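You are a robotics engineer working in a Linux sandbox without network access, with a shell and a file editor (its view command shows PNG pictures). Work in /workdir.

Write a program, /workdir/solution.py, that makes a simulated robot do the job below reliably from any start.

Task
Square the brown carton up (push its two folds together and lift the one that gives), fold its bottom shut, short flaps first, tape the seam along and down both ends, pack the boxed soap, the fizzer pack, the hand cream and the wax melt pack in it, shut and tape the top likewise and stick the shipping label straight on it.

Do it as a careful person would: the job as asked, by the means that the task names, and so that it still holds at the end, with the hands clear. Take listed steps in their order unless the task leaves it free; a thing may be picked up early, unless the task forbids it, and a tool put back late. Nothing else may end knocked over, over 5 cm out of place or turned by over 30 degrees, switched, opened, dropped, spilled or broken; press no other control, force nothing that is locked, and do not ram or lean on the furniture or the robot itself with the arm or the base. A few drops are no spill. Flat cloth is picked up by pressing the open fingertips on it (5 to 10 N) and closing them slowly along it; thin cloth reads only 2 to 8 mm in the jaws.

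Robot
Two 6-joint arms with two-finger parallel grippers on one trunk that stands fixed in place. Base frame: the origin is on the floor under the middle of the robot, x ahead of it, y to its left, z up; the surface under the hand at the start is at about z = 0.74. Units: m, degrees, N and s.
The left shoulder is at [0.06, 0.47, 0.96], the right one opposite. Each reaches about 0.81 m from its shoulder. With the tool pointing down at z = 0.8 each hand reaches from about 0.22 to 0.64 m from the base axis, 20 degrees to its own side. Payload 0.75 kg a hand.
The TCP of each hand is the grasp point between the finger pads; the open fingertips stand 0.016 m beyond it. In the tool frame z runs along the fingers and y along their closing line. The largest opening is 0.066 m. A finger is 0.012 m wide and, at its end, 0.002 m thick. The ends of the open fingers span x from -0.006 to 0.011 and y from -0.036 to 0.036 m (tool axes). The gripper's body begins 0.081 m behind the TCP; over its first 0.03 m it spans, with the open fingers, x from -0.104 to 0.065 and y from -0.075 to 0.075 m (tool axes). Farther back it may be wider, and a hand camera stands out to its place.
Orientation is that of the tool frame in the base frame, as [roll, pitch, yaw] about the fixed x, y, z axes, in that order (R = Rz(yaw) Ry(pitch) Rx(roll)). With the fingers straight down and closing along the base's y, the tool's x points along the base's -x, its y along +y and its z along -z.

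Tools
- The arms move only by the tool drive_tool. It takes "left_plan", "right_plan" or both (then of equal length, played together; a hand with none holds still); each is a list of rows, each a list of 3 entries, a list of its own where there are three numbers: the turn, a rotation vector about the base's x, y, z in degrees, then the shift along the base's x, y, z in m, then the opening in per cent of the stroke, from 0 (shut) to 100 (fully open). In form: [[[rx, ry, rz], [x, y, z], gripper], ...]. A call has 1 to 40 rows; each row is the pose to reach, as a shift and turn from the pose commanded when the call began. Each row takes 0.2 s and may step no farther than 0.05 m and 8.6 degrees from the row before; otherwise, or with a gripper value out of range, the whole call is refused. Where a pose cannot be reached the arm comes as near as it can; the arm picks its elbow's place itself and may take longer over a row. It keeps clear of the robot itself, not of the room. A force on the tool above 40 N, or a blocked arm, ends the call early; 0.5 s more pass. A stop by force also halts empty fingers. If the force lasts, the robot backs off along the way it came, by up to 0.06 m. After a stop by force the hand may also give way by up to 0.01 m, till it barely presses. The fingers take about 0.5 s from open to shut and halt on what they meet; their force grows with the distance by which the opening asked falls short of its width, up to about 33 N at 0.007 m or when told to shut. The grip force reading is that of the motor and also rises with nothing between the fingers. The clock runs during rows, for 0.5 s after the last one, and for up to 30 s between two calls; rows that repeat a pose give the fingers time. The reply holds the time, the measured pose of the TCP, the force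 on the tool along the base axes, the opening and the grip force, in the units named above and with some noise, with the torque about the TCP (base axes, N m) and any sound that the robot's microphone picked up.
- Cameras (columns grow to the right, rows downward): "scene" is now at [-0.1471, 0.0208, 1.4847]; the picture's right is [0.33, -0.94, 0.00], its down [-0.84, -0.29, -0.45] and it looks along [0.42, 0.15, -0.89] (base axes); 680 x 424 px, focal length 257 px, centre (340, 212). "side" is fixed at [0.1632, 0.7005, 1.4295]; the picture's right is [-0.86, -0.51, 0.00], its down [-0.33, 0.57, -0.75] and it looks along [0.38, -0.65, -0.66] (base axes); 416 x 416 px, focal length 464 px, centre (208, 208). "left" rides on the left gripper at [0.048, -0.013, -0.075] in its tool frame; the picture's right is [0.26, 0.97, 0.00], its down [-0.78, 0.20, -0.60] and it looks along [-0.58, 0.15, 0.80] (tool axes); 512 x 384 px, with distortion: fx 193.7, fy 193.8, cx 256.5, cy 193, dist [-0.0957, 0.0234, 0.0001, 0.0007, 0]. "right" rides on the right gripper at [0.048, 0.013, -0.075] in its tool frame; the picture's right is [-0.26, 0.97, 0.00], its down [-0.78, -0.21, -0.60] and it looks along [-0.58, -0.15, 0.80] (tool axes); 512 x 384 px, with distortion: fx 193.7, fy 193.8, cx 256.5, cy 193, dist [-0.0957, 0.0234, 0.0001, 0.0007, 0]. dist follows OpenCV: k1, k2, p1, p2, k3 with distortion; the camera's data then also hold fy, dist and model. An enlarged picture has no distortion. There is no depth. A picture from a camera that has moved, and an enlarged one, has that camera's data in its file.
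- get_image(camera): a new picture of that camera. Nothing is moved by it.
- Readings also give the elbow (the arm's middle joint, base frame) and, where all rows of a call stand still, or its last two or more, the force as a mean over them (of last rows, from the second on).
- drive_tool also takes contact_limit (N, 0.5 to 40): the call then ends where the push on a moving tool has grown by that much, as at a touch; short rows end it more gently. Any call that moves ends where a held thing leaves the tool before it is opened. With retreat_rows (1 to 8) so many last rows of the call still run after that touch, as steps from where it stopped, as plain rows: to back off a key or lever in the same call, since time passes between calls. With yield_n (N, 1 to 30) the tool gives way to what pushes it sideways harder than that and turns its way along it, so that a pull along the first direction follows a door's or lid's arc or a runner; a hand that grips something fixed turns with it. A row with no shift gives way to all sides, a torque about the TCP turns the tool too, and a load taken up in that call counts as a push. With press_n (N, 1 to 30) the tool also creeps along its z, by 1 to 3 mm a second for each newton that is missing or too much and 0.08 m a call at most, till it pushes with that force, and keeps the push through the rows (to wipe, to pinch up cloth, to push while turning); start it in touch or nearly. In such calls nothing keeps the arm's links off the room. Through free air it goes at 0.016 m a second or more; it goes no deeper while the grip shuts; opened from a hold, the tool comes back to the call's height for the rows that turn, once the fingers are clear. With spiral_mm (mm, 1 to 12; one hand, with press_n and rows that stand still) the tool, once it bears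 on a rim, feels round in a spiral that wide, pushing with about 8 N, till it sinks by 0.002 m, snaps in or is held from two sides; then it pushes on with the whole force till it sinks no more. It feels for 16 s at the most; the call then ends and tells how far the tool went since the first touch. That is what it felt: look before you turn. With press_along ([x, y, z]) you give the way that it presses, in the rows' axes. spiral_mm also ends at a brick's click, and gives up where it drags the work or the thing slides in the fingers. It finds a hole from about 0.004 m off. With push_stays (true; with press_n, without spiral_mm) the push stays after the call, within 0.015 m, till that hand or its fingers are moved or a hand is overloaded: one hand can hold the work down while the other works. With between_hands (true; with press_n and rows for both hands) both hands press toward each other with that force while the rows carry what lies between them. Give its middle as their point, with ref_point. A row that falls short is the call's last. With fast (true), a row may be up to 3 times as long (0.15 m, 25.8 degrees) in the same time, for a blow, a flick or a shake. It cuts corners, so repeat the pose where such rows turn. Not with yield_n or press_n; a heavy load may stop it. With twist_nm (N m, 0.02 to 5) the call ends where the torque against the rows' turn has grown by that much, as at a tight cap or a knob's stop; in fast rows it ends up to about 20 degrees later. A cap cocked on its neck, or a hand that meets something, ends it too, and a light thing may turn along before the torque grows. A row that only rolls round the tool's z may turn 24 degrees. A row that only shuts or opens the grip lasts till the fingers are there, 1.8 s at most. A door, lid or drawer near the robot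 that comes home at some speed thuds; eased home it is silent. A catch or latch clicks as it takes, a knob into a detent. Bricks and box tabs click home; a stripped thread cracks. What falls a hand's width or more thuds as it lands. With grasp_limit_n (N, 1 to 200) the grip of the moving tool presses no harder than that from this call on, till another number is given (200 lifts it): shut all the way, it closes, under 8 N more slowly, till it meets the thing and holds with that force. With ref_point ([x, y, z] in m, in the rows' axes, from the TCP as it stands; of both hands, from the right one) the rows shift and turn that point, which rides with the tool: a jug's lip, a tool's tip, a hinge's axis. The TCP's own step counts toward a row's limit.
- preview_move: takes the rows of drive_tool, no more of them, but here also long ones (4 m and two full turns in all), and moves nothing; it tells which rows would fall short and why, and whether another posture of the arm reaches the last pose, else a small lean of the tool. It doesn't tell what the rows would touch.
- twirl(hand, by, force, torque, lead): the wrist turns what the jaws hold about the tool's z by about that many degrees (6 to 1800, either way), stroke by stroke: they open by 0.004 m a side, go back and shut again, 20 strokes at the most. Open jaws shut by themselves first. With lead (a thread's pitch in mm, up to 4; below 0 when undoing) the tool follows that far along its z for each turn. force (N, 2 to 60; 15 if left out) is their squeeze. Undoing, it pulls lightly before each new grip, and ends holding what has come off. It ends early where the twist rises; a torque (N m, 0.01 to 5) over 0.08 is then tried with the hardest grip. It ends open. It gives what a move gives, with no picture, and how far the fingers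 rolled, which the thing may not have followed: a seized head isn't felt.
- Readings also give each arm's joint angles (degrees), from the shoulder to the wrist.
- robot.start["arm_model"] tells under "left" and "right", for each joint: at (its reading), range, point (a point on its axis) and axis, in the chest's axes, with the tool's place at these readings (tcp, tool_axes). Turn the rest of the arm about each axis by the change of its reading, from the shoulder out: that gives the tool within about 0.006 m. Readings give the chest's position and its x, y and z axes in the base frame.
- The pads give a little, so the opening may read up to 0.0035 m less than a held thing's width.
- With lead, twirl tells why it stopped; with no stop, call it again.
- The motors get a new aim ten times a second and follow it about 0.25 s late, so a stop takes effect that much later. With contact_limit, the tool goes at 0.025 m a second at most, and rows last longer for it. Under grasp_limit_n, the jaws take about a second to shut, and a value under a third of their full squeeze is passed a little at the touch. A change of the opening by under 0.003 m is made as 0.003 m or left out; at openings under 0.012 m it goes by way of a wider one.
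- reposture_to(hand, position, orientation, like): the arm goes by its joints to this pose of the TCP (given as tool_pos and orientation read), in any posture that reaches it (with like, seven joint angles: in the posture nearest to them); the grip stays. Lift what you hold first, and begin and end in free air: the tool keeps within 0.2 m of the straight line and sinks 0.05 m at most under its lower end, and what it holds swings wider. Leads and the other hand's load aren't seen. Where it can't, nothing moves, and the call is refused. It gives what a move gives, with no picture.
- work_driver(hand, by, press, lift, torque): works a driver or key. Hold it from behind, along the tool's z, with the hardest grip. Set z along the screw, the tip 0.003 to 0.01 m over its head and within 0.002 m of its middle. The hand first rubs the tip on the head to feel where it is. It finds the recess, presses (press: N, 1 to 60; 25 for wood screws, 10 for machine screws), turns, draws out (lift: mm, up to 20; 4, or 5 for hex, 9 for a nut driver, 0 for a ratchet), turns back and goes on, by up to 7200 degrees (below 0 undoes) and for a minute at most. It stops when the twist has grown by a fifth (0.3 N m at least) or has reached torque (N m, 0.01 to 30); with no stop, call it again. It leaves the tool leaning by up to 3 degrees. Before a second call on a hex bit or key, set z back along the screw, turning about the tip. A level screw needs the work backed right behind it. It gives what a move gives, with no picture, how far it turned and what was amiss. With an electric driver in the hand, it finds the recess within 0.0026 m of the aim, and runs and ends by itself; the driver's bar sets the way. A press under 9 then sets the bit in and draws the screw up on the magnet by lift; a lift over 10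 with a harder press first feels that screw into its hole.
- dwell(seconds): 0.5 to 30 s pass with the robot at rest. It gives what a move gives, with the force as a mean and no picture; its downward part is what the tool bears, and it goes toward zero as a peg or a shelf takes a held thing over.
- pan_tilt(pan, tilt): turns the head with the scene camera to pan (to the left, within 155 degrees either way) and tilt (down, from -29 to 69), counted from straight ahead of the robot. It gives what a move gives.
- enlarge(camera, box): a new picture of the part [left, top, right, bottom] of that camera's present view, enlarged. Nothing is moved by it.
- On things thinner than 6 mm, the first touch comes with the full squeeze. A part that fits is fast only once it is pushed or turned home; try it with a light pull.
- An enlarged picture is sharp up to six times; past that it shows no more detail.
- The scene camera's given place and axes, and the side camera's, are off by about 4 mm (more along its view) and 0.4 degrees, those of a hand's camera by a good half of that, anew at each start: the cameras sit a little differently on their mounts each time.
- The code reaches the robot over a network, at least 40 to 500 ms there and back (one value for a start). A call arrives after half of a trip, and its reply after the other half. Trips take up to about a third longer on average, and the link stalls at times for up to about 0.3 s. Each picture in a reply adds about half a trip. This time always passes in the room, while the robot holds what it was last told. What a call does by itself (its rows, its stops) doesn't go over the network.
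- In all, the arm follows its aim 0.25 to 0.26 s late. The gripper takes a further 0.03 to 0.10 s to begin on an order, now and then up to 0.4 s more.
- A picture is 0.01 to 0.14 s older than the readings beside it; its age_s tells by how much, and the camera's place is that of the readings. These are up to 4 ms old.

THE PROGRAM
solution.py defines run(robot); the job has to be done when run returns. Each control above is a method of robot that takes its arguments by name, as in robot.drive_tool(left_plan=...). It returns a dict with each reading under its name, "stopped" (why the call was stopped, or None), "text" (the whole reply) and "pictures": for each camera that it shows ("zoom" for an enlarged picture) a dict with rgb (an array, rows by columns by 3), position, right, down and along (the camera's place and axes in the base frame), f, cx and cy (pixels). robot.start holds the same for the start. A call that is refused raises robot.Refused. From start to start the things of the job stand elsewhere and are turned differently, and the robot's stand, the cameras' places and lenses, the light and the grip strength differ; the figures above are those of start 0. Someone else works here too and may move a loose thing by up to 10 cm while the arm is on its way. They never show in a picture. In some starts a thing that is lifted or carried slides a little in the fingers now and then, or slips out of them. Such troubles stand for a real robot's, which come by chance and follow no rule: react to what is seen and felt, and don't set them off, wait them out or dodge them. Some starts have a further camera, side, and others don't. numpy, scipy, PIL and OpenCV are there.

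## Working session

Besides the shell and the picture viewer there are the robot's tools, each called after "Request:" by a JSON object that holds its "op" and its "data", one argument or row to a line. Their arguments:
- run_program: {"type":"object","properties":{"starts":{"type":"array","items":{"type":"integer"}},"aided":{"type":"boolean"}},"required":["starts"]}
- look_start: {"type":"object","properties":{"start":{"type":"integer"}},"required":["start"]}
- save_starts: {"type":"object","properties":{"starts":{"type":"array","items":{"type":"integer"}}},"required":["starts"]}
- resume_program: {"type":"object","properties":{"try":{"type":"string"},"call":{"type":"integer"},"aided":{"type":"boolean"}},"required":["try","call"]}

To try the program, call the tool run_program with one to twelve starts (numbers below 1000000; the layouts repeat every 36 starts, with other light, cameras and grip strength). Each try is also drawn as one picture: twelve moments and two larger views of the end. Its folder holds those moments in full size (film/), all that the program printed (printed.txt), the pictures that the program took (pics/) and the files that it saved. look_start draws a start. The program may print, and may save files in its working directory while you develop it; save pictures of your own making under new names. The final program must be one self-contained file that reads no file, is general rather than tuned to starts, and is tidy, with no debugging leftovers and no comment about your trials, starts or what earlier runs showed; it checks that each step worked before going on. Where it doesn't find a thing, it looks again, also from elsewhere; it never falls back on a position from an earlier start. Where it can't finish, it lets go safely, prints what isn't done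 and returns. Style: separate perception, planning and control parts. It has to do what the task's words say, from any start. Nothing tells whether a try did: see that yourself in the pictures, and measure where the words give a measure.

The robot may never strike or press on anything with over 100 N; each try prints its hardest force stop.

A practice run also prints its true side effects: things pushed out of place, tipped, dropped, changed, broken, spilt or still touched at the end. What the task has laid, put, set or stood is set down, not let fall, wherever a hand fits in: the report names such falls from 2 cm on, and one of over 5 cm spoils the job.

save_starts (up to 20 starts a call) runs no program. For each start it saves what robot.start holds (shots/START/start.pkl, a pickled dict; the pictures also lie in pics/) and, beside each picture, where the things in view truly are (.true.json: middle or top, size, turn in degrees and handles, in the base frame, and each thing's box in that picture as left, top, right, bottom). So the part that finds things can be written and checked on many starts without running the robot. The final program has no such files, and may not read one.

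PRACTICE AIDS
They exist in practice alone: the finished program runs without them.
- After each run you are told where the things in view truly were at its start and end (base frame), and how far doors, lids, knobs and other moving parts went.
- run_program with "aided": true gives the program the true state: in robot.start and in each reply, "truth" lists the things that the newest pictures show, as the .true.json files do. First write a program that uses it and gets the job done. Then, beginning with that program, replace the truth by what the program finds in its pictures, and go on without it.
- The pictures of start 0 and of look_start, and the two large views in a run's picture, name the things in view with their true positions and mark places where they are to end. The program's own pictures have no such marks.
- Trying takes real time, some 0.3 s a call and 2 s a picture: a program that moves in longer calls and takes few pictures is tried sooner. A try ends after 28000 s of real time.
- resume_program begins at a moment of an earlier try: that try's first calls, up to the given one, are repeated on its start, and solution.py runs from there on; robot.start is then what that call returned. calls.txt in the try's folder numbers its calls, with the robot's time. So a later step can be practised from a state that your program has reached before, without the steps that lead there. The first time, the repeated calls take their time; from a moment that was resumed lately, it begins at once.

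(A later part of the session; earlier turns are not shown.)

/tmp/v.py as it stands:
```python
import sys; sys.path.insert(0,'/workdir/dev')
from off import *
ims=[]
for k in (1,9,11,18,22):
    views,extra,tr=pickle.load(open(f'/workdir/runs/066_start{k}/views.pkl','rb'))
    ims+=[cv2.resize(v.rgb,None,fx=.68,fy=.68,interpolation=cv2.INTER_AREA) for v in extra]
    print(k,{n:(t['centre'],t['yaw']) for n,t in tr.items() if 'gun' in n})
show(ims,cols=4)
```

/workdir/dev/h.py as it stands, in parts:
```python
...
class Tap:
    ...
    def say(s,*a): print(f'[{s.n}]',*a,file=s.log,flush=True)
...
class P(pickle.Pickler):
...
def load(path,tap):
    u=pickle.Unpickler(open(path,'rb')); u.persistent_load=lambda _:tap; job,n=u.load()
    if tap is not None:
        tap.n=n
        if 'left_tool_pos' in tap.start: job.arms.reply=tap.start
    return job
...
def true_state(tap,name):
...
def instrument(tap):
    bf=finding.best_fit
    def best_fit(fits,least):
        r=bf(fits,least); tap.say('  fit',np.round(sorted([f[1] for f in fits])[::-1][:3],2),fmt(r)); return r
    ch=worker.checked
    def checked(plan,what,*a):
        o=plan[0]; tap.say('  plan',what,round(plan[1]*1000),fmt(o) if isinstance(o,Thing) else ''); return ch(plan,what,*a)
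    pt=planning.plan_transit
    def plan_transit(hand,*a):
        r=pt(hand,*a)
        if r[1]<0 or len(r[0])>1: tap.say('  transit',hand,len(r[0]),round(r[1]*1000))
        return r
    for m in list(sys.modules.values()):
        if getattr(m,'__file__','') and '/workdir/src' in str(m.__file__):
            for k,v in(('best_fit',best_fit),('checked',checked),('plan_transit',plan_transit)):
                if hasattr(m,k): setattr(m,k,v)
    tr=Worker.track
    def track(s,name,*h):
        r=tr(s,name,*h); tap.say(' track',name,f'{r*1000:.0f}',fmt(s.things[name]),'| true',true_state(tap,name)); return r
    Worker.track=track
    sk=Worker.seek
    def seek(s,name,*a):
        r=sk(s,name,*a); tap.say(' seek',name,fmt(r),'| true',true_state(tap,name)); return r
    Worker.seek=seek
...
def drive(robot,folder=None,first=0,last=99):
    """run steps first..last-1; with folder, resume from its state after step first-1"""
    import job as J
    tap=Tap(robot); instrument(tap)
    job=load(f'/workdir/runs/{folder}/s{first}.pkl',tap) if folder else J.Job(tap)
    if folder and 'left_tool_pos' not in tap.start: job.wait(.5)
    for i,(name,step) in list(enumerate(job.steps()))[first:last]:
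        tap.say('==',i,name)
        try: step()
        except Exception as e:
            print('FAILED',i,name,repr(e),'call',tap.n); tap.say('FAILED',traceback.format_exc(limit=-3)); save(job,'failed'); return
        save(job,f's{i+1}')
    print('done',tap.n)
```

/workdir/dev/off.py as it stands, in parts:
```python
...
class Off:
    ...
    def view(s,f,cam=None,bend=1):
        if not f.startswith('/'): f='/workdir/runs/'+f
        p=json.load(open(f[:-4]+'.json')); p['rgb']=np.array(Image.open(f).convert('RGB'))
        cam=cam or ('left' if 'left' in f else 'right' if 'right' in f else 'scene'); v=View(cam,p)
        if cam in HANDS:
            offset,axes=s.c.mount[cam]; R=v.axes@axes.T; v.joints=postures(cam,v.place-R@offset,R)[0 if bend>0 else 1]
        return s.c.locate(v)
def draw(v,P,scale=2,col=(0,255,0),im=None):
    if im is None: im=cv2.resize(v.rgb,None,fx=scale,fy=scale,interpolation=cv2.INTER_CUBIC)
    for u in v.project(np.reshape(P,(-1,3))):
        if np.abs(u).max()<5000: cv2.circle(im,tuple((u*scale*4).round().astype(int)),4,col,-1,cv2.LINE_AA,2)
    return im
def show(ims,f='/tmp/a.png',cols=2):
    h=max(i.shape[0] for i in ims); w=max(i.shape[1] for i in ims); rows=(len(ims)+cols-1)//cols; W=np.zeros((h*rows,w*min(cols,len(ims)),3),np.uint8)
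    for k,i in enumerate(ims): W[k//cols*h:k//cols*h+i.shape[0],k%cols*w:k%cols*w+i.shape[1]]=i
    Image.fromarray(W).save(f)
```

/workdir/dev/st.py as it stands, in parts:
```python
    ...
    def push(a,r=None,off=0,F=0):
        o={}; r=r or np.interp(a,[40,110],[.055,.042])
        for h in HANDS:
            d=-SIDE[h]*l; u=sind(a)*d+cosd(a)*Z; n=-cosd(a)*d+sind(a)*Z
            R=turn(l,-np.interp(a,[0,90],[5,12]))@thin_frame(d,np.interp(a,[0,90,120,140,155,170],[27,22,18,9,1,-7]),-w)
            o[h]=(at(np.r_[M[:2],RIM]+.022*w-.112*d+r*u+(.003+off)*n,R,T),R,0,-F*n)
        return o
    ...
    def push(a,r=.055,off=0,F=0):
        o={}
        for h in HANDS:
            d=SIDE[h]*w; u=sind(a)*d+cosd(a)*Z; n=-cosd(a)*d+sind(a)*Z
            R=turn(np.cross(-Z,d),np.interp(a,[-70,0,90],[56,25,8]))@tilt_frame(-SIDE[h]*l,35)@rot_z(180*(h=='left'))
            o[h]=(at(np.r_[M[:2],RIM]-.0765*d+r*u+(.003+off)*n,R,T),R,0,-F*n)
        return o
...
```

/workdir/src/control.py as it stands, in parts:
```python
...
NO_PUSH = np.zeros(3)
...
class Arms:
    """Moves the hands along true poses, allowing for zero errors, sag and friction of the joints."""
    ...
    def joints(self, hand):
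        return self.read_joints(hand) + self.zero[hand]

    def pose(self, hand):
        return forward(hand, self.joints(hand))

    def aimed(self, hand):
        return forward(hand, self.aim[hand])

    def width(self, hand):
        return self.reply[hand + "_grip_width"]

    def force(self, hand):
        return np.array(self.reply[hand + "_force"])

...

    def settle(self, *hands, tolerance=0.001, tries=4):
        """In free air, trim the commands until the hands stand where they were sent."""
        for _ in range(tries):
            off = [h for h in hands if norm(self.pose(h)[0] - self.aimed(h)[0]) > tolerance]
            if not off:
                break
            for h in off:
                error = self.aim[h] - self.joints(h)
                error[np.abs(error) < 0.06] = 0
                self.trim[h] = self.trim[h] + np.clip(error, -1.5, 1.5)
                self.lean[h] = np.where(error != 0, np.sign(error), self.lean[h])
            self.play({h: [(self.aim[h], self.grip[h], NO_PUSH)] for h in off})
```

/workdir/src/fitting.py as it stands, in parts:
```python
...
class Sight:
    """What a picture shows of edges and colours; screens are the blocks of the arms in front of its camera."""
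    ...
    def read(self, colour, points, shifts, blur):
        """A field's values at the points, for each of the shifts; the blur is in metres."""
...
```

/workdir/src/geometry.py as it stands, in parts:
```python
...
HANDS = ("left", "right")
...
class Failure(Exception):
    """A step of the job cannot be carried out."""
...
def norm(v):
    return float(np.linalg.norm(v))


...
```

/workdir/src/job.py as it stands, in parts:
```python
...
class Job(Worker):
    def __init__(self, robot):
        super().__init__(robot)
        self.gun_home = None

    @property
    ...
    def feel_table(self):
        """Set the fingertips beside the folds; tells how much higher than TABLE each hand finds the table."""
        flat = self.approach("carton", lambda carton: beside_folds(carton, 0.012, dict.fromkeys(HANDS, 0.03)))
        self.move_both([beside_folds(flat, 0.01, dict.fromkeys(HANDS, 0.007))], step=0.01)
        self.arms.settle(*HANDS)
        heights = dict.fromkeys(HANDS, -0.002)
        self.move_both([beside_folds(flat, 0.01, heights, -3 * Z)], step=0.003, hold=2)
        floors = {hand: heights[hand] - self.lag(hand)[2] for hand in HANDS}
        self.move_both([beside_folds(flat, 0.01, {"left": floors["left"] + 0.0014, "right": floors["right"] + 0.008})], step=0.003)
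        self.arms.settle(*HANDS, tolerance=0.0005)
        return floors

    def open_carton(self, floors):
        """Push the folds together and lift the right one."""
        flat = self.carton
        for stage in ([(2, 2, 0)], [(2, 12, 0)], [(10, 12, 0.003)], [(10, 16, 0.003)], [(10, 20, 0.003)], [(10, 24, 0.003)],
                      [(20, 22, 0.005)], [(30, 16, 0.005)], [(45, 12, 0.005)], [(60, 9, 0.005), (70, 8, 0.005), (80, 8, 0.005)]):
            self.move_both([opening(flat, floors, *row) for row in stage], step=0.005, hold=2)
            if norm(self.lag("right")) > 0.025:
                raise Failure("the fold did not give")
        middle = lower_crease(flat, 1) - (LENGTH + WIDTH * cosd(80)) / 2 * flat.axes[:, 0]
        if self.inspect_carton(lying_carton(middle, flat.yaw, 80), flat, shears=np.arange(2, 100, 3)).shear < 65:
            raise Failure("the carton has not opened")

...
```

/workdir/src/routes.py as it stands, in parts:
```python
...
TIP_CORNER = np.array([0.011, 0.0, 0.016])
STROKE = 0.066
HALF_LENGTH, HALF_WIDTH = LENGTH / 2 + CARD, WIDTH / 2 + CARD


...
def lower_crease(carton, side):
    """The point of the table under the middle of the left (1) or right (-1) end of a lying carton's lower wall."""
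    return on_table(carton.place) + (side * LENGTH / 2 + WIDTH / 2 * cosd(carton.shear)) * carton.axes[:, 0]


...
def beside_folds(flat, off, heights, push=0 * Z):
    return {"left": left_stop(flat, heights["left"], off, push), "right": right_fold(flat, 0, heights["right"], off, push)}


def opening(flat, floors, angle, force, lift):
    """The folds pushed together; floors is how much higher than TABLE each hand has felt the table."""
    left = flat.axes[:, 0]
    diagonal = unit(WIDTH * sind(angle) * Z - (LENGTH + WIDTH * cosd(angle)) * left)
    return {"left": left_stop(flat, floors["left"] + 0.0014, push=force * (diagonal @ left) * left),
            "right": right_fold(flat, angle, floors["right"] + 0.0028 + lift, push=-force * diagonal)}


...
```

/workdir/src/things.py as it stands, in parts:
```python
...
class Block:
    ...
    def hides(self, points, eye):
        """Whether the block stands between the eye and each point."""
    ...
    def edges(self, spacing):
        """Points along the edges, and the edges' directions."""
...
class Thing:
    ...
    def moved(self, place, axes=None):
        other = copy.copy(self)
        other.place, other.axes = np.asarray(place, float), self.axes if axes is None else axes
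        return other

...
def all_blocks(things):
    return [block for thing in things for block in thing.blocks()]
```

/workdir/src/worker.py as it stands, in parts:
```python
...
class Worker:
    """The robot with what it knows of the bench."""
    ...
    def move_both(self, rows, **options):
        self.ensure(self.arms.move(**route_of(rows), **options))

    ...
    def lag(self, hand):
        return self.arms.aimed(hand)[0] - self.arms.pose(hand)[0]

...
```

```bash
cd /workdir && python - <<'E'
s=open('dev/h.py').read()
s=s.replace("""    tr=Worker.track
""","""    pl=Arms.play; trace=open('trace.log','a')
    def play(s,paths,*a,**k):
        r=pl(s,paths,*a,**k); mm=lambda v:str((np.array(v)*1000).round(1).tolist()).replace(' ','')
        print(f'[{tap.n}]',*[f"{h[0].upper()} p{mm(s.pose(h)[0])} lag{mm(s.aimed(h)[0]-s.pose(h)[0])} push{s.push[h].round().astype(int).tolist()} F{s.force(h).round().astype(int).tolist()} w{s.width(h)*1000:.0f}".replace(', ',',') for h in paths],'|',true_state(tap,'carton'),file=trace,flush=True); return r
    Arms.play=play
    tr=Worker.track
""")
open('dev/h.py','w').write(s)
E
cat > solution.py <<'E'
import sys; sys.path.insert(0,'/workdir/dev')
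from h import *
def run(robot): drive(robot,'068_start11',1,2)
E
```

```text
(no output)
```

Request:
{"op": "resume_program", "data": {
  "try": "068_start11",
  "call": 51,
  "aided": true
}}

```text
start 11: the program ran to its end; ended at 263 s after 56 calls; force stops 0; side effects: none; picture: runs/069_start11/film.png
truly, at the start (base frame, m): brown carton middle [0.413, 0.078, 0.742], turned -84.0 degrees; boxed soap middle [0.683, 0.194, 0.763], turned 121.0 degrees; brown carton inside top [0.369, 0.074, 0.818], turned -84.0 degrees; fizzer pack middle [0.63, 0.283, 0.767], turned 121.0 degrees; hand cream middle [0.612, 0.154, 0.764], turned 121.0 degrees; wax melt pack middle [0.56, 0.245, 0.761], turned 121.0 degrees; shipping label middle [0.361, -0.267, 0.815], turned -103.0 degrees; brown carton back bottom flap middle [0.339, -0.08, 0.751], turned to 0.0 degrees (shut 90.0, open 0.0); pink rosette middle [0.538, 0.474, 0.786], turned -90.0 degrees; brown carton back wall middle [0.428, -0.071, 0.751], turned to 178.0 degrees (shut 90.0, open 0.0); brown carton front bottom flap middle [0.325, 0.069, 0.742], turned to 0.0 degrees (shut 90.0, open 0.0); brown carton left bottom flap middle [0.325, 0.105, 0.748], turned to 0.0 degrees (shut 90.0, open 0.0); brown carton left wall middle [0.41, 0.113, 0.748], turned to 2.0 degrees (shut 90.0, open 0.0); label feeder middle [0.386, -0.272, 0.777], turned -103.0 degrees; brown carton left top flap middle [0.494, 0.121, 0.748], turned to 0.0 degrees (shut 90.0, open 0.0); hat box price card middle [0.612, 0.47, 0.783], turned -90.0 degrees
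truly, at the end (base frame, m): brown carton middle [0.336, 0.091, 0.742], turned -97.0 degrees; boxed soap middle [0.683, 0.194, 0.763], turned 121.0 degrees; brown carton inside top [0.292, 0.096, 0.818], turned -97.0 degrees; fizzer pack middle [0.63, 0.283, 0.767], turned 121.0 degrees; hand cream middle [0.612, 0.154, 0.764], turned 121.0 degrees; wax melt pack middle [0.56, 0.245, 0.761], turned 121.0 degrees; shipping label middle [0.361, -0.267, 0.815], turned -103.0 degrees; brown carton back wall middle [0.336, 0.089, 0.895], turned to 90.6 degrees (shut 90.0, open 0.0); brown carton back bottom flap middle [0.248, 0.1, 0.895], turned to 0.4 degrees (shut 90.0, open 0.0); brown carton back top flap middle [0.424, 0.078, 0.895], turned to 0.0 degrees (shut 90.0, open 0.0); brown carton right wall middle [0.322, -0.021, 0.819], turned to 89.4 degrees (shut 90.0, open 0.0); brown carton right bottom flap middle [0.238, -0.01, 0.818], turned to -0.0 degrees (shut 90.0, open 0.0); brown carton right top flap middle [0.407, -0.032, 0.818], turned to -0.0 degrees (shut 90.0, open 0.0); brown carton left wall middle [0.35, 0.201, 0.819], turned to 89.4 degrees (shut 90.0, open 0.0); brown carton front bottom flap middle [0.248, 0.102, 0.742], turned to 0.2 degrees (shut 90.0, open 0.0); brown carton left bottom flap middle [0.266, 0.212, 0.819], turned to 0.0 degrees (shut 90.0, open 0.0)
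truly, parts that move: brown carton back bottom flap turns from 90 (shut) to 0 (open) degrees: 0 at the start, 0 to 0.5 on the way, 0.4 at the end; brown carton back wall turns from 90 (shut) to 0 (open) degrees: 178 at the start, 45 to 178 on the way, 90.6 at the end; brown carton front bottom flap turns from 90 (shut) to 0 (open) degrees: 0 at the start, 0 to 0.2 on the way, 0.2 at the end; brown carton left bottom flap turns from 90 (shut) to 0 (open) degrees: 0 at the start, 0 to 0 on the way, 0 at the end; brown carton left wall turns from 90 (shut) to 0 (open) degrees: 2 at the start, 2 to 135 on the way, 89.4 at the end; brown carton left top flap turns from 90 (shut) to 0 (open) degrees: 0 at the start, 0 to 0 on the way, 0 at the end; brown carton front top flap turns from 90 (shut) to 0 (open) degrees: 0 at the start, 0 to 0.1 on the way, 0.1 at the end; brown carton back top flap turns from 90 (shut) to 0 (open) degrees: 0 at the start, 0 to 0 on the way, 0 at the end
done 107
```

```bash
cd /workdir && sed -n '12,60p' runs/069_start11/trace.log | cut -c1-260; tail -8 runs/069_start11/dev.log
```

```text
[65] R p[376.3,-108.4,805.8] lag[-1.1,-0.7,-0.3] push[0,0,0] F[1,1,-1] w0 | [0.358, 0.107, 0.742] y-85.0 t0 lew=2
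[67] L p[344.3,170.1,765.5] lag[2.2,-0.8,-1.3] push[-3,0,-4] F[2,1,4] w0 R p[319.4,-104.6,769.6] lag[-6.4,1.2,-4.0] push[-3,0,-4] F[4,-3,4] w0 | [0.344, 0.11, 0.742] y-95.0 t0 lew=2
[68] L p[345.3,169.5,804.7] lag[1.2,-0.2,-0.5] push[0,0,0] F[0,0,-3] w0 R p[313.3,-102.4,806.7] lag[-0.3,-1.1,-1.1] push[0,0,0] F[0,-1,-2] w0 | [0.343, 0.111, 0.742] y-96.0 t0 lew=2
[70] L p[357.8,240.1,781.8] lag[0.6,0.2,0.7] push[0,0,0] F[1,-1,1] w0 | [0.343, 0.111, 0.742] y-96.0 t0 lew=2
[71] R p[320.8,-131.5,795.5] lag[-3.1,-1.2,-3.0] push[0,0,0] F[0,-1,2] w66 | [0.343, 0.111, 0.742] y-96.0 t0 lew=2
[72] L p[358.7,239.3,784.3] lag[-0.3,1.0,-1.8] push[0,0,0] F[4,-2,-3] w0 R p[318.2,-136.3,790.1] lag[-0.5,3.6,2.5] push[0,0,0] F[0,0,2] w66 | [0.343, 0.111, 0.742] y-96.0 t0 lew=2
[73] L p[358.4,240.1,782.2] lag[-0.0,0.2,0.3] push[0,0,0] F[-3,1,2] w0 R p[319.3,-132.0,793.7] lag[-1.7,-0.8,-1.2] push[0,0,0] F[1,1,-3] w66 | [0.343, 0.111, 0.742] y-96.0 t0 lew=2
[74] R p[315.9,-134.5,791.5] lag[1.8,1.8,1.0] push[0,0,0] F[2,3,-2] w66 | [0.343, 0.111, 0.742] y-96.0 t0 lew=2
[75] R p[317.4,-132.2,792.3] lag[0.2,-0.6,0.2] push[0,0,0] F[-3,-3,1] w66 | [0.343, 0.111, 0.742] y-96.0 t0 lew=2
[77] L p[358.5,239.3,759.5] lag[-0.3,-1.1,0.0] push[0,0,0] F[-4,0,2] w0 R p[319.2,-131.0,769.6] lag[-1.3,0.3,-0.1] push[0,0,0] F[-2,-2,2] w66 | [0.343, 0.111, 0.742] y-96.0 t0 lew=2
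[78] L p[359.6,238.6,760.4] lag[-1.5,-0.3,-0.9] push[0,0,0] F[3,-1,-3] w0 R p[317.9,-131.7,768.2] lag[-0.0,0.9,1.3] push[0,0,0] F[0,0,1] w66 | [0.343, 0.111, 0.742] y-96.0 t0 lew=2
[79] L p[357.2,238.8,758.1] lag[0.9,-0.5,1.4] push[0,0,0] F[0,0,1] w0 R p[317.3,-130.8,769.7] lag[0.6,0.1,-0.2] push[0,0,0] F[3,3,-2] w66 | [0.343, 0.111, 0.742] y-96.0 t0 lew=2
[80] L p[358.5,237.4,760.7] lag[-0.3,0.9,-1.2] push[0,0,0] F[0,1,-2] w0 | [0.343, 0.111, 0.742] y-96.0 t0 lew=2
[81] L p[357.5,238.8,758.6] lag[0.6,-0.5,0.9] push[0,0,0] F[2,0,2] w0 | [0.343, 0.111, 0.742] y-96.0 t0 lew=2
[82] L p[355.5,239.6,753.2] lag[2.6,-1.3,-2.7] push[0,0,-3] F[-9,10,22] w0 R p[316.8,-131.6,761.3] lag[1.1,0.9,-0.8] push[0,0,-3] F[0,-3,12] w66 | [0.343, 0.111, 0.742] y-96.0 t0 lew=2
[83] L p[355.8,239.3,753.6] lag[2.3,-1.0,1.1] push[0,0,0] F[2,1,-2] w0 R p[315.7,-132.4,767.8] lag[2.2,1.7,1.6] push[0,0,0] F[1,2,-2] w66 | [0.343, 0.111, 0.742] y-96.0 t0 lew=2
[84] L p[358.9,238.4,754.7] lag[-0.7,-0.1,-0.1] push[0,0,0] F[3,-1,-3] w0 R p[319.6,-126.9,771.8] lag[-1.7,-3.8,-2.5] push[0,0,0] F[0,0,-2] w66 | [0.343, 0.111, 0.742] y-96.0 t0 lew=2
[85] L p[357.4,237.5,753.3] lag[0.7,0.8,1.4] push[0,0,0] F[-1,0,2] w0 R p[318.3,-131.0,769.8] lag[-0.5,0.3,-0.4] push[0,0,0] F[2,2,-2] w66 | [0.343, 0.111, 0.742] y-96.0 t0 lew=2
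[86] L p[358.6,238.5,756.0] lag[-0.5,-0.3,-1.4] push[0,0,0] F[3,-1,-3] w0 R p[316.9,-131.3,769.3] lag[1.0,0.6,0.1] push[0,0,0] F[-3,-3,1] w66 | [0.343, 0.111, 0.742] y-96.0 t0 lew=2
[87] L p[359.0,238.0,754.4] lag[-0.9,0.3,0.3] push[0,0,0] F[-3,1,2] w0 R p[317.6,-130.2,769.2] lag[0.2,-0.5,0.1] push[0,0,0] F[-3,-2,1] w66 | [0.343, 0.111, 0.742] y-96.0 t0 lew=2
[88] L p[356.9,228.2,754.1] lag[0.1,0.1,0.5] push[0,-2,0] F[-2,6,2] w0 R p[318.2,-120.2,769.3] lag[0.7,-0.6,0.0] push[0,2,0] F[-3,-6,2] w66 | [0.343, 0.109, 0.742] y-96.0 t0 lew=2
[89] L p[357.8,227.5,754.1] lag[-0.8,0.9,0.5] push[-1,-12,0] F[-2,13,1] w0 R p[318.2,-120.1,769.5] lag[0.8,-0.6,-0.1] push[1,12,0] F[-2,-15,2] w66 | [0.344, 0.109, 0.742] y-96.0 t0 lew=2
[90] L p[357.8,227.0,753.9] lag[-0.8,1.4,0.7] push[-1,-12,0] F[-1,13,0] w0 R p[318.9,-118.3,792.7] lag[0.3,-0.2,0.5] push[1,12,-1] F[0,-12,-3] w66 | [0.344, 0.108, 0.742] y-96.0 t0 lew=11
[91] L p[357.6,226.7,753.7] lag[-0.5,1.7,0.9] push[-2,-16,0] F[0,16,0] w0 R p[319.1,-118.1,793.6] lag[0.1,-0.4,-0.4] push[2,16,-1] F[-1,-15,-2] w66 | [0.343, 0.108, 0.742] y-96.0 t0 lew=11
[92] L p[357.5,226.7,753.7] lag[-0.5,1.7,0.9] push[-2,-20,0] F[0,21,1] w0 R p[318.9,-117.7,794.8] lag[0.3,-0.9,-1.6] push[2,20,-1] F[0,-19,0] w66 | [0.343, 0.108, 0.742] y-96.0 t0 lew=12
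[93] L p[357.5,226.7,753.7] lag[-0.5,1.7,0.9] push[-3,-24,0] F[0,26,4] w0 R p[319.0,-117.4,795.0] lag[0.2,-1.2,-1.9] push[3,24,-2] F[-1,-24,0] w66 | [0.343, 0.108, 0.742] y-96.0 t0 lew=12
[94] L p[357.0,226.1,754.0] lag[0.1,2.2,0.7] push[-2,-22,0] F[0,23,0] w0 R p[320.1,-109.7,823.5] lag[-0.2,-2.1,-3.0] push[2,22,-3] F[-2,-20,2] w66 | [0.343, 0.108, 0.742] y-96.0 t0 lew=23
[95] L p[357.2,225.4,753.9] lag[-0.2,2.9,0.8] push[-2,-16,0] F[-1,15,1] w0 R p[321.2,-98.0,848.9] lag[-0.1,-3.5,-3.9] push[2,16,-3] F[0,-14,3] w66 | [0.343, 0.106, 0.742] y-96.0 t0 lew=34
[96] L p[355.8,223.2,753.9] lag[1.3,5.2,0.8] push[-1,-11,0] F[1,9,0] w0 R p[321.4,-73.5,882.1] lag[2.1,-5.3,-4.9] push[1,11,-4] F[1,-8,3] w66 | [0.341, 0.103, 0.742] y-96.0 t0 lew=50
[97] L p[356.4,224.1,753.6] lag[0.6,4.3,1.0] push[-1,-7,0] F[-2,8,0] w0 R p[327.1,-2.0,918.0] lag[4.8,0.0,3.6] push[1,7,-4] F[-4,-12,4] w66 | [0.34, 0.101, 0.743] y-97.0 t1 lew=83
[99] L p[352.8,212.0,753.6] lag[1.2,0.9,1.1] push[-1,-4,0] F[-2,6,1] w0 R p[320.7,-14.3,917.6] lag[1.8,-2.3,0.8] push[1,4,-3] F[3,1,2] w66 | [0.335, 0.091, 0.743] y-98.0 t1 lew=82 riw=82
[100] R p[320.9,-13.4,917.8] lag[2.3,1.8,1.6] push[0,3,-13] F[-4,-12,18] w66 | [0.336, 0.091, 0.743] y-98.0 t1 lew=82 riw=82
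[101] L p[354.9,225.6,775.1] lag[1.1,2.3,-0.4] push[0,0,0] F[3,-1,-3] w0 | [0.336, 0.091, 0.742] y-98.0 t0 lew=83 riw=83
[102] L p[345.7,597.5,1095.6] lag[-1.2,5.1,-1.1] push[0,0,0] F[0,-1,-2] w0 | [0.336, 0.092, 0.742] y-98.0 t0 lew=84 riw=84
[104] R p[342.2,105.2,882.0] lag[-2.8,1.9,-0.1] push[0,-1,-6] F[-2,-7,11] w66 | [0.337, 0.091, 0.742] y-97.0 t0 lew=135 riw=135
[105] R p[326.4,34.7,922.9] lag[2.9,-2.1,1.6] push[0,0,0] F[3,5,-1] w66 | [0.336, 0.091, 0.742] y-97.0 t0 lew=101 riw=101
[106] R p[324.6,20.6,954.0] lag[2.6,-2.9,0.5] push[0,0,0] F[3,5,0] w66 | [0.336, 0.091, 0.742] y-97.0 t0 lew=90 riw=90
[70]   transit right 2 3
[76]   fit [0.3 0.3] (0.334,0.035,0.746 y83.8) sh2 fl[0, 0, 0, 0]
[76]  track carton 0 (0.334,0.035,0.746 y83.8) sh2 fl[0, 0, 0, 0] | true [0.343, 0.111, 0.742] y-96.0 t0 lew=2
[98]   fit [0.25 0.23 0.15] (0.336,0.093,0.817 y82.2) sh80 fl[0, 0, 0, 0]
[98]  seek carton (0.336,0.093,0.817 y82.2) sh80 fl[0, 0, 0, 0] | true [0.34, 0.101, 0.743] y-97.0 t1 lew=83 riw=83
[107]   fit [0.25 0.25] (0.335,0.094,0.818 y82.2) sh85 fl[0, 0, 0, 0]
[107]  seek carton (0.335,0.094,0.818 y82.2) sh85 fl[0, 0, 0, 0] | true [0.336, 0.091, 0.742] y-97.0 t0 lew=89 riw=89
[107] SAVED s2
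```

```bash
cd /workdir && python - <<'E'
import re
s=open('src/control.py').read()
a=s.index("    def settle(")
s=s[:a]+'''    def settle(self, *hands, tolerance=0.001, tries=4):
        """In free air, trim the commands until the hands stand where they were sent.

        A joint that has to go back passes its goal a little, so that it comes to rest from the same side as before.
        """
        for _ in range(tries):
            paths = {}
            for h in hands:
                if norm(self.pose(h)[0] - self.aimed(h)[0]) > tolerance:
                    error = self.aim[h] - self.joints(h)
                    error[np.abs(error) < 0.04] = 0
                    self.trim[h] = self.trim[h] + np.clip(error, -1.5, 1.5)
                    beyond = self.aim[h] + 0.15 * np.sign(error) * (error * self.lean[h] <= 0)
                    paths[h] = [(q, self.grip[h], NO_PUSH) for q in (beyond, beyond, self.aim[h])]
            if not paths or not self.play(paths):
                break
'''
open('src/control.py','w').write(s)
s=open('src/job.py').read()
a=s.index("        heights = dict.fromkeys(HANDS, -0.002)"); b=s.index("        middle = lower_crease(flat, 1)")
s=s[:a]+'''        heights, floors = dict.fromkeys(HANDS, 0.003), {}
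        while len(floors) < 2:
            if min(heights.values()) < -0.009:
                raise Failure("the fingertips do not find the table")
            self.move_both([beside_folds(flat, 0.01, heights, -2 * Z)], step=0.003, hold=2)
            for hand in set(HANDS) - set(floors):
                if self.arms.force(hand)[2] > 7:
                    floors[hand] = heights[hand] - self.lag(hand)[2]
                else:
                    heights[hand] -= 0.0015
        self.move_both([beside_folds(flat, 0.01, {"left": floors["left"] + STOP_HEIGHT, "right": floors["right"] + 0.008})], step=0.003)
        self.arms.settle(*HANDS, tolerance=0.0005)
        self.robot.say("floors", floors)
        return floors

    def open_carton(self, floors):
        """Push the folds together and lift the right one."""
        flat, most = self.carton, min(18 + 4 * self.attempt, 26)
        for stage in ([(2, 2, 0)], [(2, 12, 0)], [(10, 12, 0.003)], [(10, most, 0.003)], [(20, most, 0.004)], [(30, 14, 0.004)],
                      [(45, 11, 0.004)], [(60, 9, 0.004), (70, 8, 0.004), (80, 8, 0.004)]):
            self.move_both([opening(flat, floors, *row) for row in stage], step=0.005, hold=2)
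            if norm(self.lag("right")) > 0.025:
                raise Failure("the fold did not give")
'''+s[b:]
s=s.replace('floors["left"] + 0.0014','floors["left"] + STOP_HEIGHT').replace("        self.gun_home = None\n","        self.gun_home, self.attempt = None, 0\n")
open('src/job.py','w').write(s)
s=open('src/routes.py').read()
s=s.replace('floors["left"] + 0.0014','floors["left"] + STOP_HEIGHT').replace("STROKE = 0.066\n","STROKE = 0.066\nSTOP_HEIGHT = 0.0016  # of the fingertips that hold the flat carton's left fold, over the table\n")
open('src/routes.py','w').write(s)
s=open('dev/h.py').read()
s=s.replace("    if folder and 'left_tool_pos'","    if folder:\n        for k,v in vars(J.Job(tap)).items() if 0 else dict(attempt=0).items(): vars(job).setdefault(k,v)\n    if folder and 'left_tool_pos'")
open('dev/h.py','w').write(s)
E
cat > solution.py <<'E'
import sys; sys.path.insert(0,'/workdir/dev')
from h import *
def run(robot): drive(robot,'069_start11',2)
E
```

```text
(no output)
```

Request:
{"op": "resume_program", "data": {
  "try": "069_start11",
  "call": 107,
  "aided": true
}}

```text
start 11: the program ran to its end; ended at 435 s after 45 calls; force stops 0; side effects: order carton left bottom is still touched; order carton right bottom is still touched; picture: runs/070_start11/film.png
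truly, at the start (base frame, m): brown carton middle [0.413, 0.078, 0.742], turned -84.0 degrees; boxed soap middle [0.683, 0.194, 0.763], turned 121.0 degrees; brown carton inside top [0.369, 0.074, 0.818], turned -84.0 degrees; fizzer pack middle [0.63, 0.283, 0.767], turned 121.0 degrees; hand cream middle [0.612, 0.154, 0.764], turned 121.0 degrees; wax melt pack middle [0.56, 0.245, 0.761], turned 121.0 degrees; shipping label middle [0.361, -0.267, 0.815], turned -103.0 degrees; brown carton back bottom flap middle [0.339, -0.08, 0.751], turned to 0.0 degrees (shut 90.0, open 0.0); pink rosette middle [0.538, 0.474, 0.786], turned -90.0 degrees; brown carton back wall middle [0.428, -0.071, 0.751], turned to 178.0 degrees (shut 90.0, open 0.0); brown carton front bottom flap middle [0.325, 0.069, 0.742], turned to 0.0 degrees (shut 90.0, open 0.0); brown carton left bottom flap middle [0.325, 0.105, 0.748], turned to 0.0 degrees (shut 90.0, open 0.0); brown carton left wall middle [0.41, 0.113, 0.748], turned to 2.0 degrees (shut 90.0, open 0.0); label feeder middle [0.386, -0.272, 0.777], turned -103.0 degrees; brown carton left top flap middle [0.494, 0.121, 0.748], turned to 0.0 degrees (shut 90.0, open 0.0); hat box price card middle [0.612, 0.47, 0.783], turned -90.0 degrees
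truly, at the end (base frame, m): brown carton middle [0.29, 0.063, 0.866], turned -134.0 degrees; boxed soap middle [0.683, 0.194, 0.763], turned 121.0 degrees; brown carton inside top [0.345, 0.01, 0.911], turned -134.0 degrees; fizzer pack middle [0.63, 0.283, 0.767], turned 121.0 degrees; hand cream middle [0.612, 0.154, 0.764], turned 121.0 degrees; wax melt pack middle [0.56, 0.245, 0.761], turned 121.0 degrees; shipping label middle [0.361, -0.267, 0.815], turned -103.0 degrees; brown carton left bottom flap middle [0.407, 0.076, 0.88], turned to 152.0 degrees (shut 90.0, open 0.0); brown carton right bottom flap middle [0.279, -0.06, 0.88], turned to 149.8 degrees (shut 90.0, open 0.0); brown carton left wall middle [0.42, 0.088, 0.866], turned to 87.5 degrees (shut 90.0, open 0.0); brown carton right wall middle [0.266, -0.073, 0.866], turned to 87.5 degrees (shut 90.0, open 0.0); brown carton back wall middle [0.396, -0.048, 0.866], turned to 92.5 degrees (shut 90.0, open 0.0); brown carton left top flap middle [0.42, 0.088, 0.782], turned to 0.0 degrees (shut 90.0, open 0.0); brown carton back bottom flap middle [0.397, -0.048, 0.955], turned to -1.3 degrees (shut 90.0, open 0.0); brown carton right top flap middle [0.265, -0.073, 0.782], turned to -0.0 degrees (shut 90.0, open 0.0); brown carton front bottom flap middle [0.289, 0.064, 0.955], turned to -1.1 degrees (shut 90.0, open 0.0)
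truly, parts that move: brown carton back bottom flap turns from 90 (shut) to 0 (open) degrees: 0 at the start, -7.2 to 0.5 on the way, -1.3 at the end; brown carton back wall turns from 90 (shut) to 0 (open) degrees: 178 at the start, 45 to 178 on the way, 92.5 at the end; brown carton front bottom flap turns from 90 (shut) to 0 (open) degrees: 0 at the start, -1.1 to 0.2 on the way, -1.1 at the end; brown carton left bottom flap turns from 90 (shut) to 0 (open) degrees: 0 at the start, 0 to 152 on the way, 152 at the end; brown carton left wall turns from 90 (shut) to 0 (open) degrees: 2 at the start, 2 to 135 on the way, 87.5 at the end; brown carton left top flap turns from 90 (shut) to 0 (open) degrees: 0 at the start, 0 to 0 on the way, 0 at the end; brown carton front top flap turns from 90 (shut) to 0 (open) degrees: 0 at the start, 0 to 0.1 on the way, 0.1 at the end; brown carton back top flap turns from 90 (shut) to 0 (open) degrees: 0 at the start, 0 to 0.1 on the way, 0.1 at the end
FAILED 3 fold the short bottom flaps Failure('the left hand cannot reach [0.454 0.085 1.062]') call 152
```

```bash
cd /workdir && cat runs/070_start11/dev.log | cut -c1-230 | grep -v '  fit'; cut -c1-250 runs/070_start11/trace.log | tail -12
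```

```text
[107] == 2 stand it bottom up
[108]   plan stand the carton up 12 (0.335,0.015,0.866 y45.0) sh90 fl[0, 0, 0, 0]
[108]   transit right 3 12
[114]  track carton 2 (0.336,0.094,0.818 y82.4) sh85 fl[0, 0, 0, 0] | true [0.336, 0.091, 0.742] y-97.0 t0 lew=89 riw=89
[120] pinch 0.0027
[122] pinch 0.0024
[125]  seek carton (0.343,0.008,0.866 y45.7) sh91 fl[0, 0, 0, 0] | true [0.291, 0.064, 0.866] y-133.0 t90 babf=-1 lew=88 riw=88
[125] SAVED s3
[125] == 3 fold the short bottom flaps
[132]  track carton 0 (0.343,0.008,0.866 y45.7) sh91 fl[0, 0, 0, 0] | true [0.291, 0.064, 0.866] y-133.0 t90 babf=-1 lew=88 riw=88
[138]  seek carton (0.340,0.004,0.866 y45.5) sh90 fl[92, 40, 0, 0] | true [0.29, 0.063, 0.866] y-134.0 t90 babf=-1 frbf=-1 lebf=92 lew=87 ribf=92 riw=87
[145]  track carton 3 (0.342,0.003,0.866 y45.6) sh90 fl[92, 40, 0, 0] | true [0.29, 0.063, 0.866] y-134.0 t90 babf=-1 frbf=-1 lebf=92 lew=87 ribf=92 riw=87
[152] FAILED Traceback (most recent call last):
  File "/workdir/src/control.py", line 144, in move
    return self.play(self.line_paths(routes, step, swing), hold, **options)
                     ~~~~~~~~~~~~~~~^^^^^^^^^^^^^^^^^^^^^
  File "/workdir/src/control.py", line 138, in line_paths
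    paths[h].append((nearest_posture(h, p, turn(turns[h], part) @ now[h][1], like), goal[h][2], push))
                     ~~~~~~~~~~~~~~~^^^^^^^^^^^^^^^^^^^^^^^^^^^^^^^^^^^^^^^^^^^^^^
  File "/workdir/src/geometry.py", line 127, in nearest_posture
    raise Failure(f"the {hand} hand cannot reach {np.round(p, 3)}")
geometry.Failure: the left hand cannot reach [0.454 0.085 1.062]

[152] SAVED failed
[139] L p[467.9,101.3,1041.2] lag[1.7,2.5,-3.8] push[0,0,0] F[0,-1,2] w0 | [0.29, 0.063, 0.866] y-134.0 t90 babf=-1 frbf=-1 lebf=92 lew=87 ribf=92 riw=87
[140] R p[244.5,-126.1,1039.7] lag[-1.8,-1.4,-2.3] push[0,0,0] F[3,3,2] w0 | [0.29, 0.063, 0.866] y-134.0 t90 babf=-1 frbf=-1 lebf=92 lew=87 ribf=92 riw=87
[141] L p[471.0,102.0,1029.3] lag[-1.3,1.7,8.1] push[0,0,0] F[4,-4,2] w0 R p[242.7,-127.7,1036.6] lag[-0.0,0.1,0.8] push[0,0,0] F[3,4,2] w0 | [0.29, 0.063, 0.866] y-134.0 t90 babf=-1 frbf=-1 lebf=92 lew=87 ribf=92 riw=87
[142] L p[469.7,104.4,1038.2] lag[-0.1,-0.6,-0.7] push[0,0,0] F[4,-2,2] w0 | [0.29, 0.063, 0.866] y-134.0 t90 babf=-1 frbf=-1 lebf=92 lew=87 ribf=92 riw=87
[143] R p[240.9,-127.9,1037.0] lag[1.8,0.4,0.4] push[0,0,0] F[2,3,1] w0 | [0.29, 0.063, 0.866] y-134.0 t90 babf=-1 frbf=-1 lebf=92 lew=87 ribf=92 riw=87
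[144] R p[243.5,-129.1,1037.3] lag[-0.8,1.6,0.1] push[0,0,0] F[1,-1,-1] w0 | [0.29, 0.063, 0.866] y-134.0 t90 babf=-1 frbf=-1 lebf=92 lew=87 ribf=92 riw=87
[146] L p[431.2,67.5,986.1] lag[1.3,-3.6,-1.8] push[0,0,0] F[8,-5,1] w0 R p[283.8,-89.3,982.5] lag[-0.4,0.6,1.8] push[0,0,0] F[-1,-3,0] w0 | [0.29, 0.063, 0.866] y-134.0 t90 babf=-1 frbf=-1 lebf=92 lew=87 ribf=92 riw=87
[147] L p[432.1,64.3,983.4] lag[0.4,-0.4,0.9] push[0,0,0] F[5,-5,1] w0 R p[283.3,-87.7,985.2] lag[0.0,-1.0,-0.9] push[0,0,0] F[-2,-3,-1] w0 | [0.29, 0.063, 0.866] y-134.0 t90 babf=-1 frbf=-1 lebf=92 lew=87 ribf=92 riw=87
[148] L p[433.1,64.7,984.9] lag[-0.6,-0.8,-0.6] push[0,0,0] F[8,-5,1] w0 R p[282.9,-88.3,985.1] lag[0.4,-0.4,-0.8] push[0,0,0] F[-1,-3,-1] w0 | [0.29, 0.063, 0.866] y-134.0 t90 babf=-1 frbf=-1 lebf=92 lew=87 ribf=92 riw=87
[149] L p[431.3,64.4,983.5] lag[1.2,-0.6,0.8] push[0,0,0] F[5,-2,1] w0 R p[283.3,-89.8,983.1] lag[0.0,1.1,1.2] push[0,0,0] F[-2,-4,-2] w0 | [0.29, 0.063, 0.866] y-134.0 t90 babf=-1 frbf=-1 lebf=92 lew=87 ribf=92 riw=87
[150] L p[434.1,63.2,984.2] lag[-1.5,0.6,0.1] push[0,0,0] F[7,-4,0] w0 R p[284.1,-88.6,984.7] lag[-0.7,-0.1,-0.4] push[0,0,0] F[-2,-2,-1] w0 | [0.29, 0.063, 0.866] y-134.0 t90 babf=-1 frbf=-1 lebf=92 lew=87 ribf=92 riw=87
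[151] L p[421.6,54.0,894.4] lag[-2.7,-1.9,0.3] push[2,2,-2] F[-1,-1,3] w0 R p[296.4,-74.5,895.0] lag[-1.5,-0.3,-0.4] push[-2,-2,-2] F[0,-1,4] w0 | [0.29, 0.063, 0.866] y-134.0 t90 babf=-1 frbf=-1 lebf=149 lew=88 ribf=150 riw=88
```

```bash
cd /workdir && ls runs/070_start11/pics | tr '\n' ' '; cat dev/ov3.py; cat m.py
```

```text
139_zoom.json 139_zoom.png 140_zoom.json 140_zoom.png 147_zoom.json 147_zoom.png 160_zoom.json 160_zoom.png 168_zoom.json 168_zoom.png 176_zoom.json 176_zoom.png 183_zoom.json 183_zoom.png import sys; sys.path.insert(0,'/workdir/dev')
from off import *
from things import *
def over(v,thing,scale=1,im=None,col=(0,255,0)):
    B=thing.blocks(); P=np.vstack([b.edges(.004)[0] for b in B]); vis=~np.any([b.hides(P,v.place) for b in B],0)
    return draw(v,P[vis],scale,col,im)
def true_things(tr):
    o={}; t=tr['brown carton']; o['carton']=lying_carton(np.array(t['centre'])+.075*rot_z(t['yaw'])@X,t['yaw']+180,2)
    t=tr['red tape gun']; o['gun']=gun(t['centre']+rot_z(t['yaw'])@np.array([.037,.009,0]),rot_z(t['yaw']))
    for n in PACKS: t=tr[n]; o[n]=pack(n,t['centre'],rot_z(t['yaw']))
    t=tr['shipping label']; o['label']=label(t['centre'],rot_z(t['yaw']+90))
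    return o
if __name__=='__main__':
    views,extra,tr=pickle.load(open('/workdir/runs/066_start11/views.pkl','rb')); o=true_things(tr); ims=[]
    for v in extra:
        im=None
        for t in list(o.values())+[feeder(o['label'])]: im=over(v,t,1,im)
        ims.append(im)
    show(ims)
#!/usr/bin/env python3
"""montage: m.py out cols scale files..."""
import sys
from PIL import Image, ImageDraw
out,cols,sc=sys.argv[1],int(sys.argv[2]),float(sys.argv[3])
fs=sys.argv[4:]
ims=[Image.open(f).convert('RGB') for f in fs]
ims=[m.resize((int(m.width*sc),int(m.height*sc)),Image.LANCZOS) for m in ims]
w=max(m.width for m in ims);h=max(m.height for m in ims)
rows=(len(ims)+cols-1)//cols
W=Image.new('RGB',(w*cols,h*rows))
for i,m in enumerate(ims):
    d=ImageDraw.Draw(m); t=fs[i].split('/')[-1][:-4]
    d.rectangle((0,0,6*len(t)+4,11),fill=(0,0,0)); d.text((2,0),t,fill=(255,255,0))
    W.paste(m,(w*(i%cols),h*(i//cols)))
W.save(out)
```

```bash
cd /workdir && df -h . | tail -1; du -sh runs; cat dev/off.py; python - <<'E'
s=open('dev/h.py').read()
s=s.replace("""    tr=Worker.track
""","""    si=Worker.sight; os.makedirs('sg',exist_ok=True)
    def sight(s,view):
        r=si(s,view); v=copy.copy(view); v.rgb=cv2.imencode('.png',view.rgb)[1]
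        pickle.dump((v,s.cast[view.camera],r.screens,dict(s.things),dict(s.held),{h:s.arms.pose(h) for h in HANDS},dict(tap.truth),list(tap.fresh)),open(f'sg/{tap.n}.pkl','wb')); return r
    Worker.sight=sight
    tr=Worker.track
""")
open('dev/h.py','w').write(s)
open('dev/v.py','w').write('''"""v.py run n [n..]: the sights of these calls with the things as believed at the next sight (overlay); sg(run,n) loads one"""
import sys,glob; sys.path.insert(0,'/workdir/dev')
from h import *
from off import draw,show
def folder(run): return glob.glob(f'/workdir/runs/{int(run):03d}_*')[0] if str(run).isdigit() else f'/workdir/runs/{run}'
def sg(run,n):
    v,cast,screens,things,held,poses,truth,fresh=pickle.load(open(f'{folder(run)}/sg/{n}.pkl','rb')); v.rgb=cv2.imdecode(v.rgb,1)
    s=Sight(v,cast,screens); s.things,s.held,s.poses,s.truth,s.fresh=things,held,poses,truth,fresh; return s
def calls(run): return sorted(int(os.path.basename(f)[:-4]) for f in glob.glob(f'{folder(run)}/sg/*.pkl'))
def over(v,things,scale=1,im=None,col=(0,255,0)):
    B=all_blocks(things); P=np.vstack([b.edges(.005)[0] for b in B]); vis=~np.any([b.hides(P,v.place) for b in B],0)
    return draw(v,P[vis],scale,col,im)
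def rest(s,*out): return all_blocks(t for n,t in s.things.items() if n not in out+('unknown',))
if __name__=='__main__':
    run=sys.argv[1]; ims=[]; C=calls(run)
    for a in sys.argv[2:]:
        n=int(a.rstrip('p')); s=sg(run,n); later=[c for c in C if c>n+2]; t=sg(run,later[0]) if later else s
        T=[x for k,x in t.things.items() if k not in('unknown','board','feeder')]+[x[1].moved(s.poses[h][0]+s.poses[h][1]@x[1].place,s.poses[h][1]@x[1].axes) for h,x in t.held.items() if x and s.held[h]]
        ims.append(draw(s.view,np.zeros((1,3))) if a.endswith('p') else over(s.view,T))
    show(ims)
''')
E
python m.py /tmp/a.png 2 1 runs/070_start11/pics/176_zoom.png runs/070_start11/pics/183_zoom.png
```

```text
/dev/vda        252G  2.4G   79G   3% /
855M	runs
"""offline access to saved pictures with a run's calibration"""
from st import *
import json
from PIL import Image
class Off:
    def __init__(s,pk):
        st,err,mount,whole=pickle.load(open('/workdir/runs/'+pk,'rb'))
        a=XA.__new__(XA); a.__dict__.update(st); c=Cameras.__new__(Cameras); c.arms,c.error,c.mount,c.whole=a,err,mount,whole; s.c=c; s.a=a
    def view(s,f,cam=None,bend=1):
        if not f.startswith('/'): f='/workdir/runs/'+f
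        p=json.load(open(f[:-4]+'.json')); p['rgb']=np.array(Image.open(f).convert('RGB'))
        cam=cam or ('left' if 'left' in f else 'right' if 'right' in f else 'scene'); v=View(cam,p)
        if cam in HANDS:
            offset,axes=s.c.mount[cam]; R=v.axes@axes.T; v.joints=postures(cam,v.place-R@offset,R)[0 if bend>0 else 1]
        return s.c.locate(v)
def draw(v,P,scale=2,col=(0,255,0),im=None):
    if im is None: im=cv2.resize(v.rgb,None,fx=scale,fy=scale,interpolation=cv2.INTER_CUBIC)
    for u in v.project(np.reshape(P,(-1,3))):
        if np.abs(u).max()<5000: cv2.circle(im,tuple((u*scale*4).round().astype(int)),4,col,-1,cv2.LINE_AA,2)
    return im
def show(ims,f='/tmp/a.png',cols=2):
    h=max(i.shape[0] for i in ims); w=max(i.shape[1] for i in ims); rows=(len(ims)+cols-1)//cols; W=np.zeros((h*rows,w*min(cols,len(ims)),3),np.uint8)
    for k,i in enumerate(ims): W[k//cols*h:k//cols*h+i.shape[0],k%cols*w:k%cols*w+i.shape[1]]=i
    Image.fromarray(W).save(f)
```

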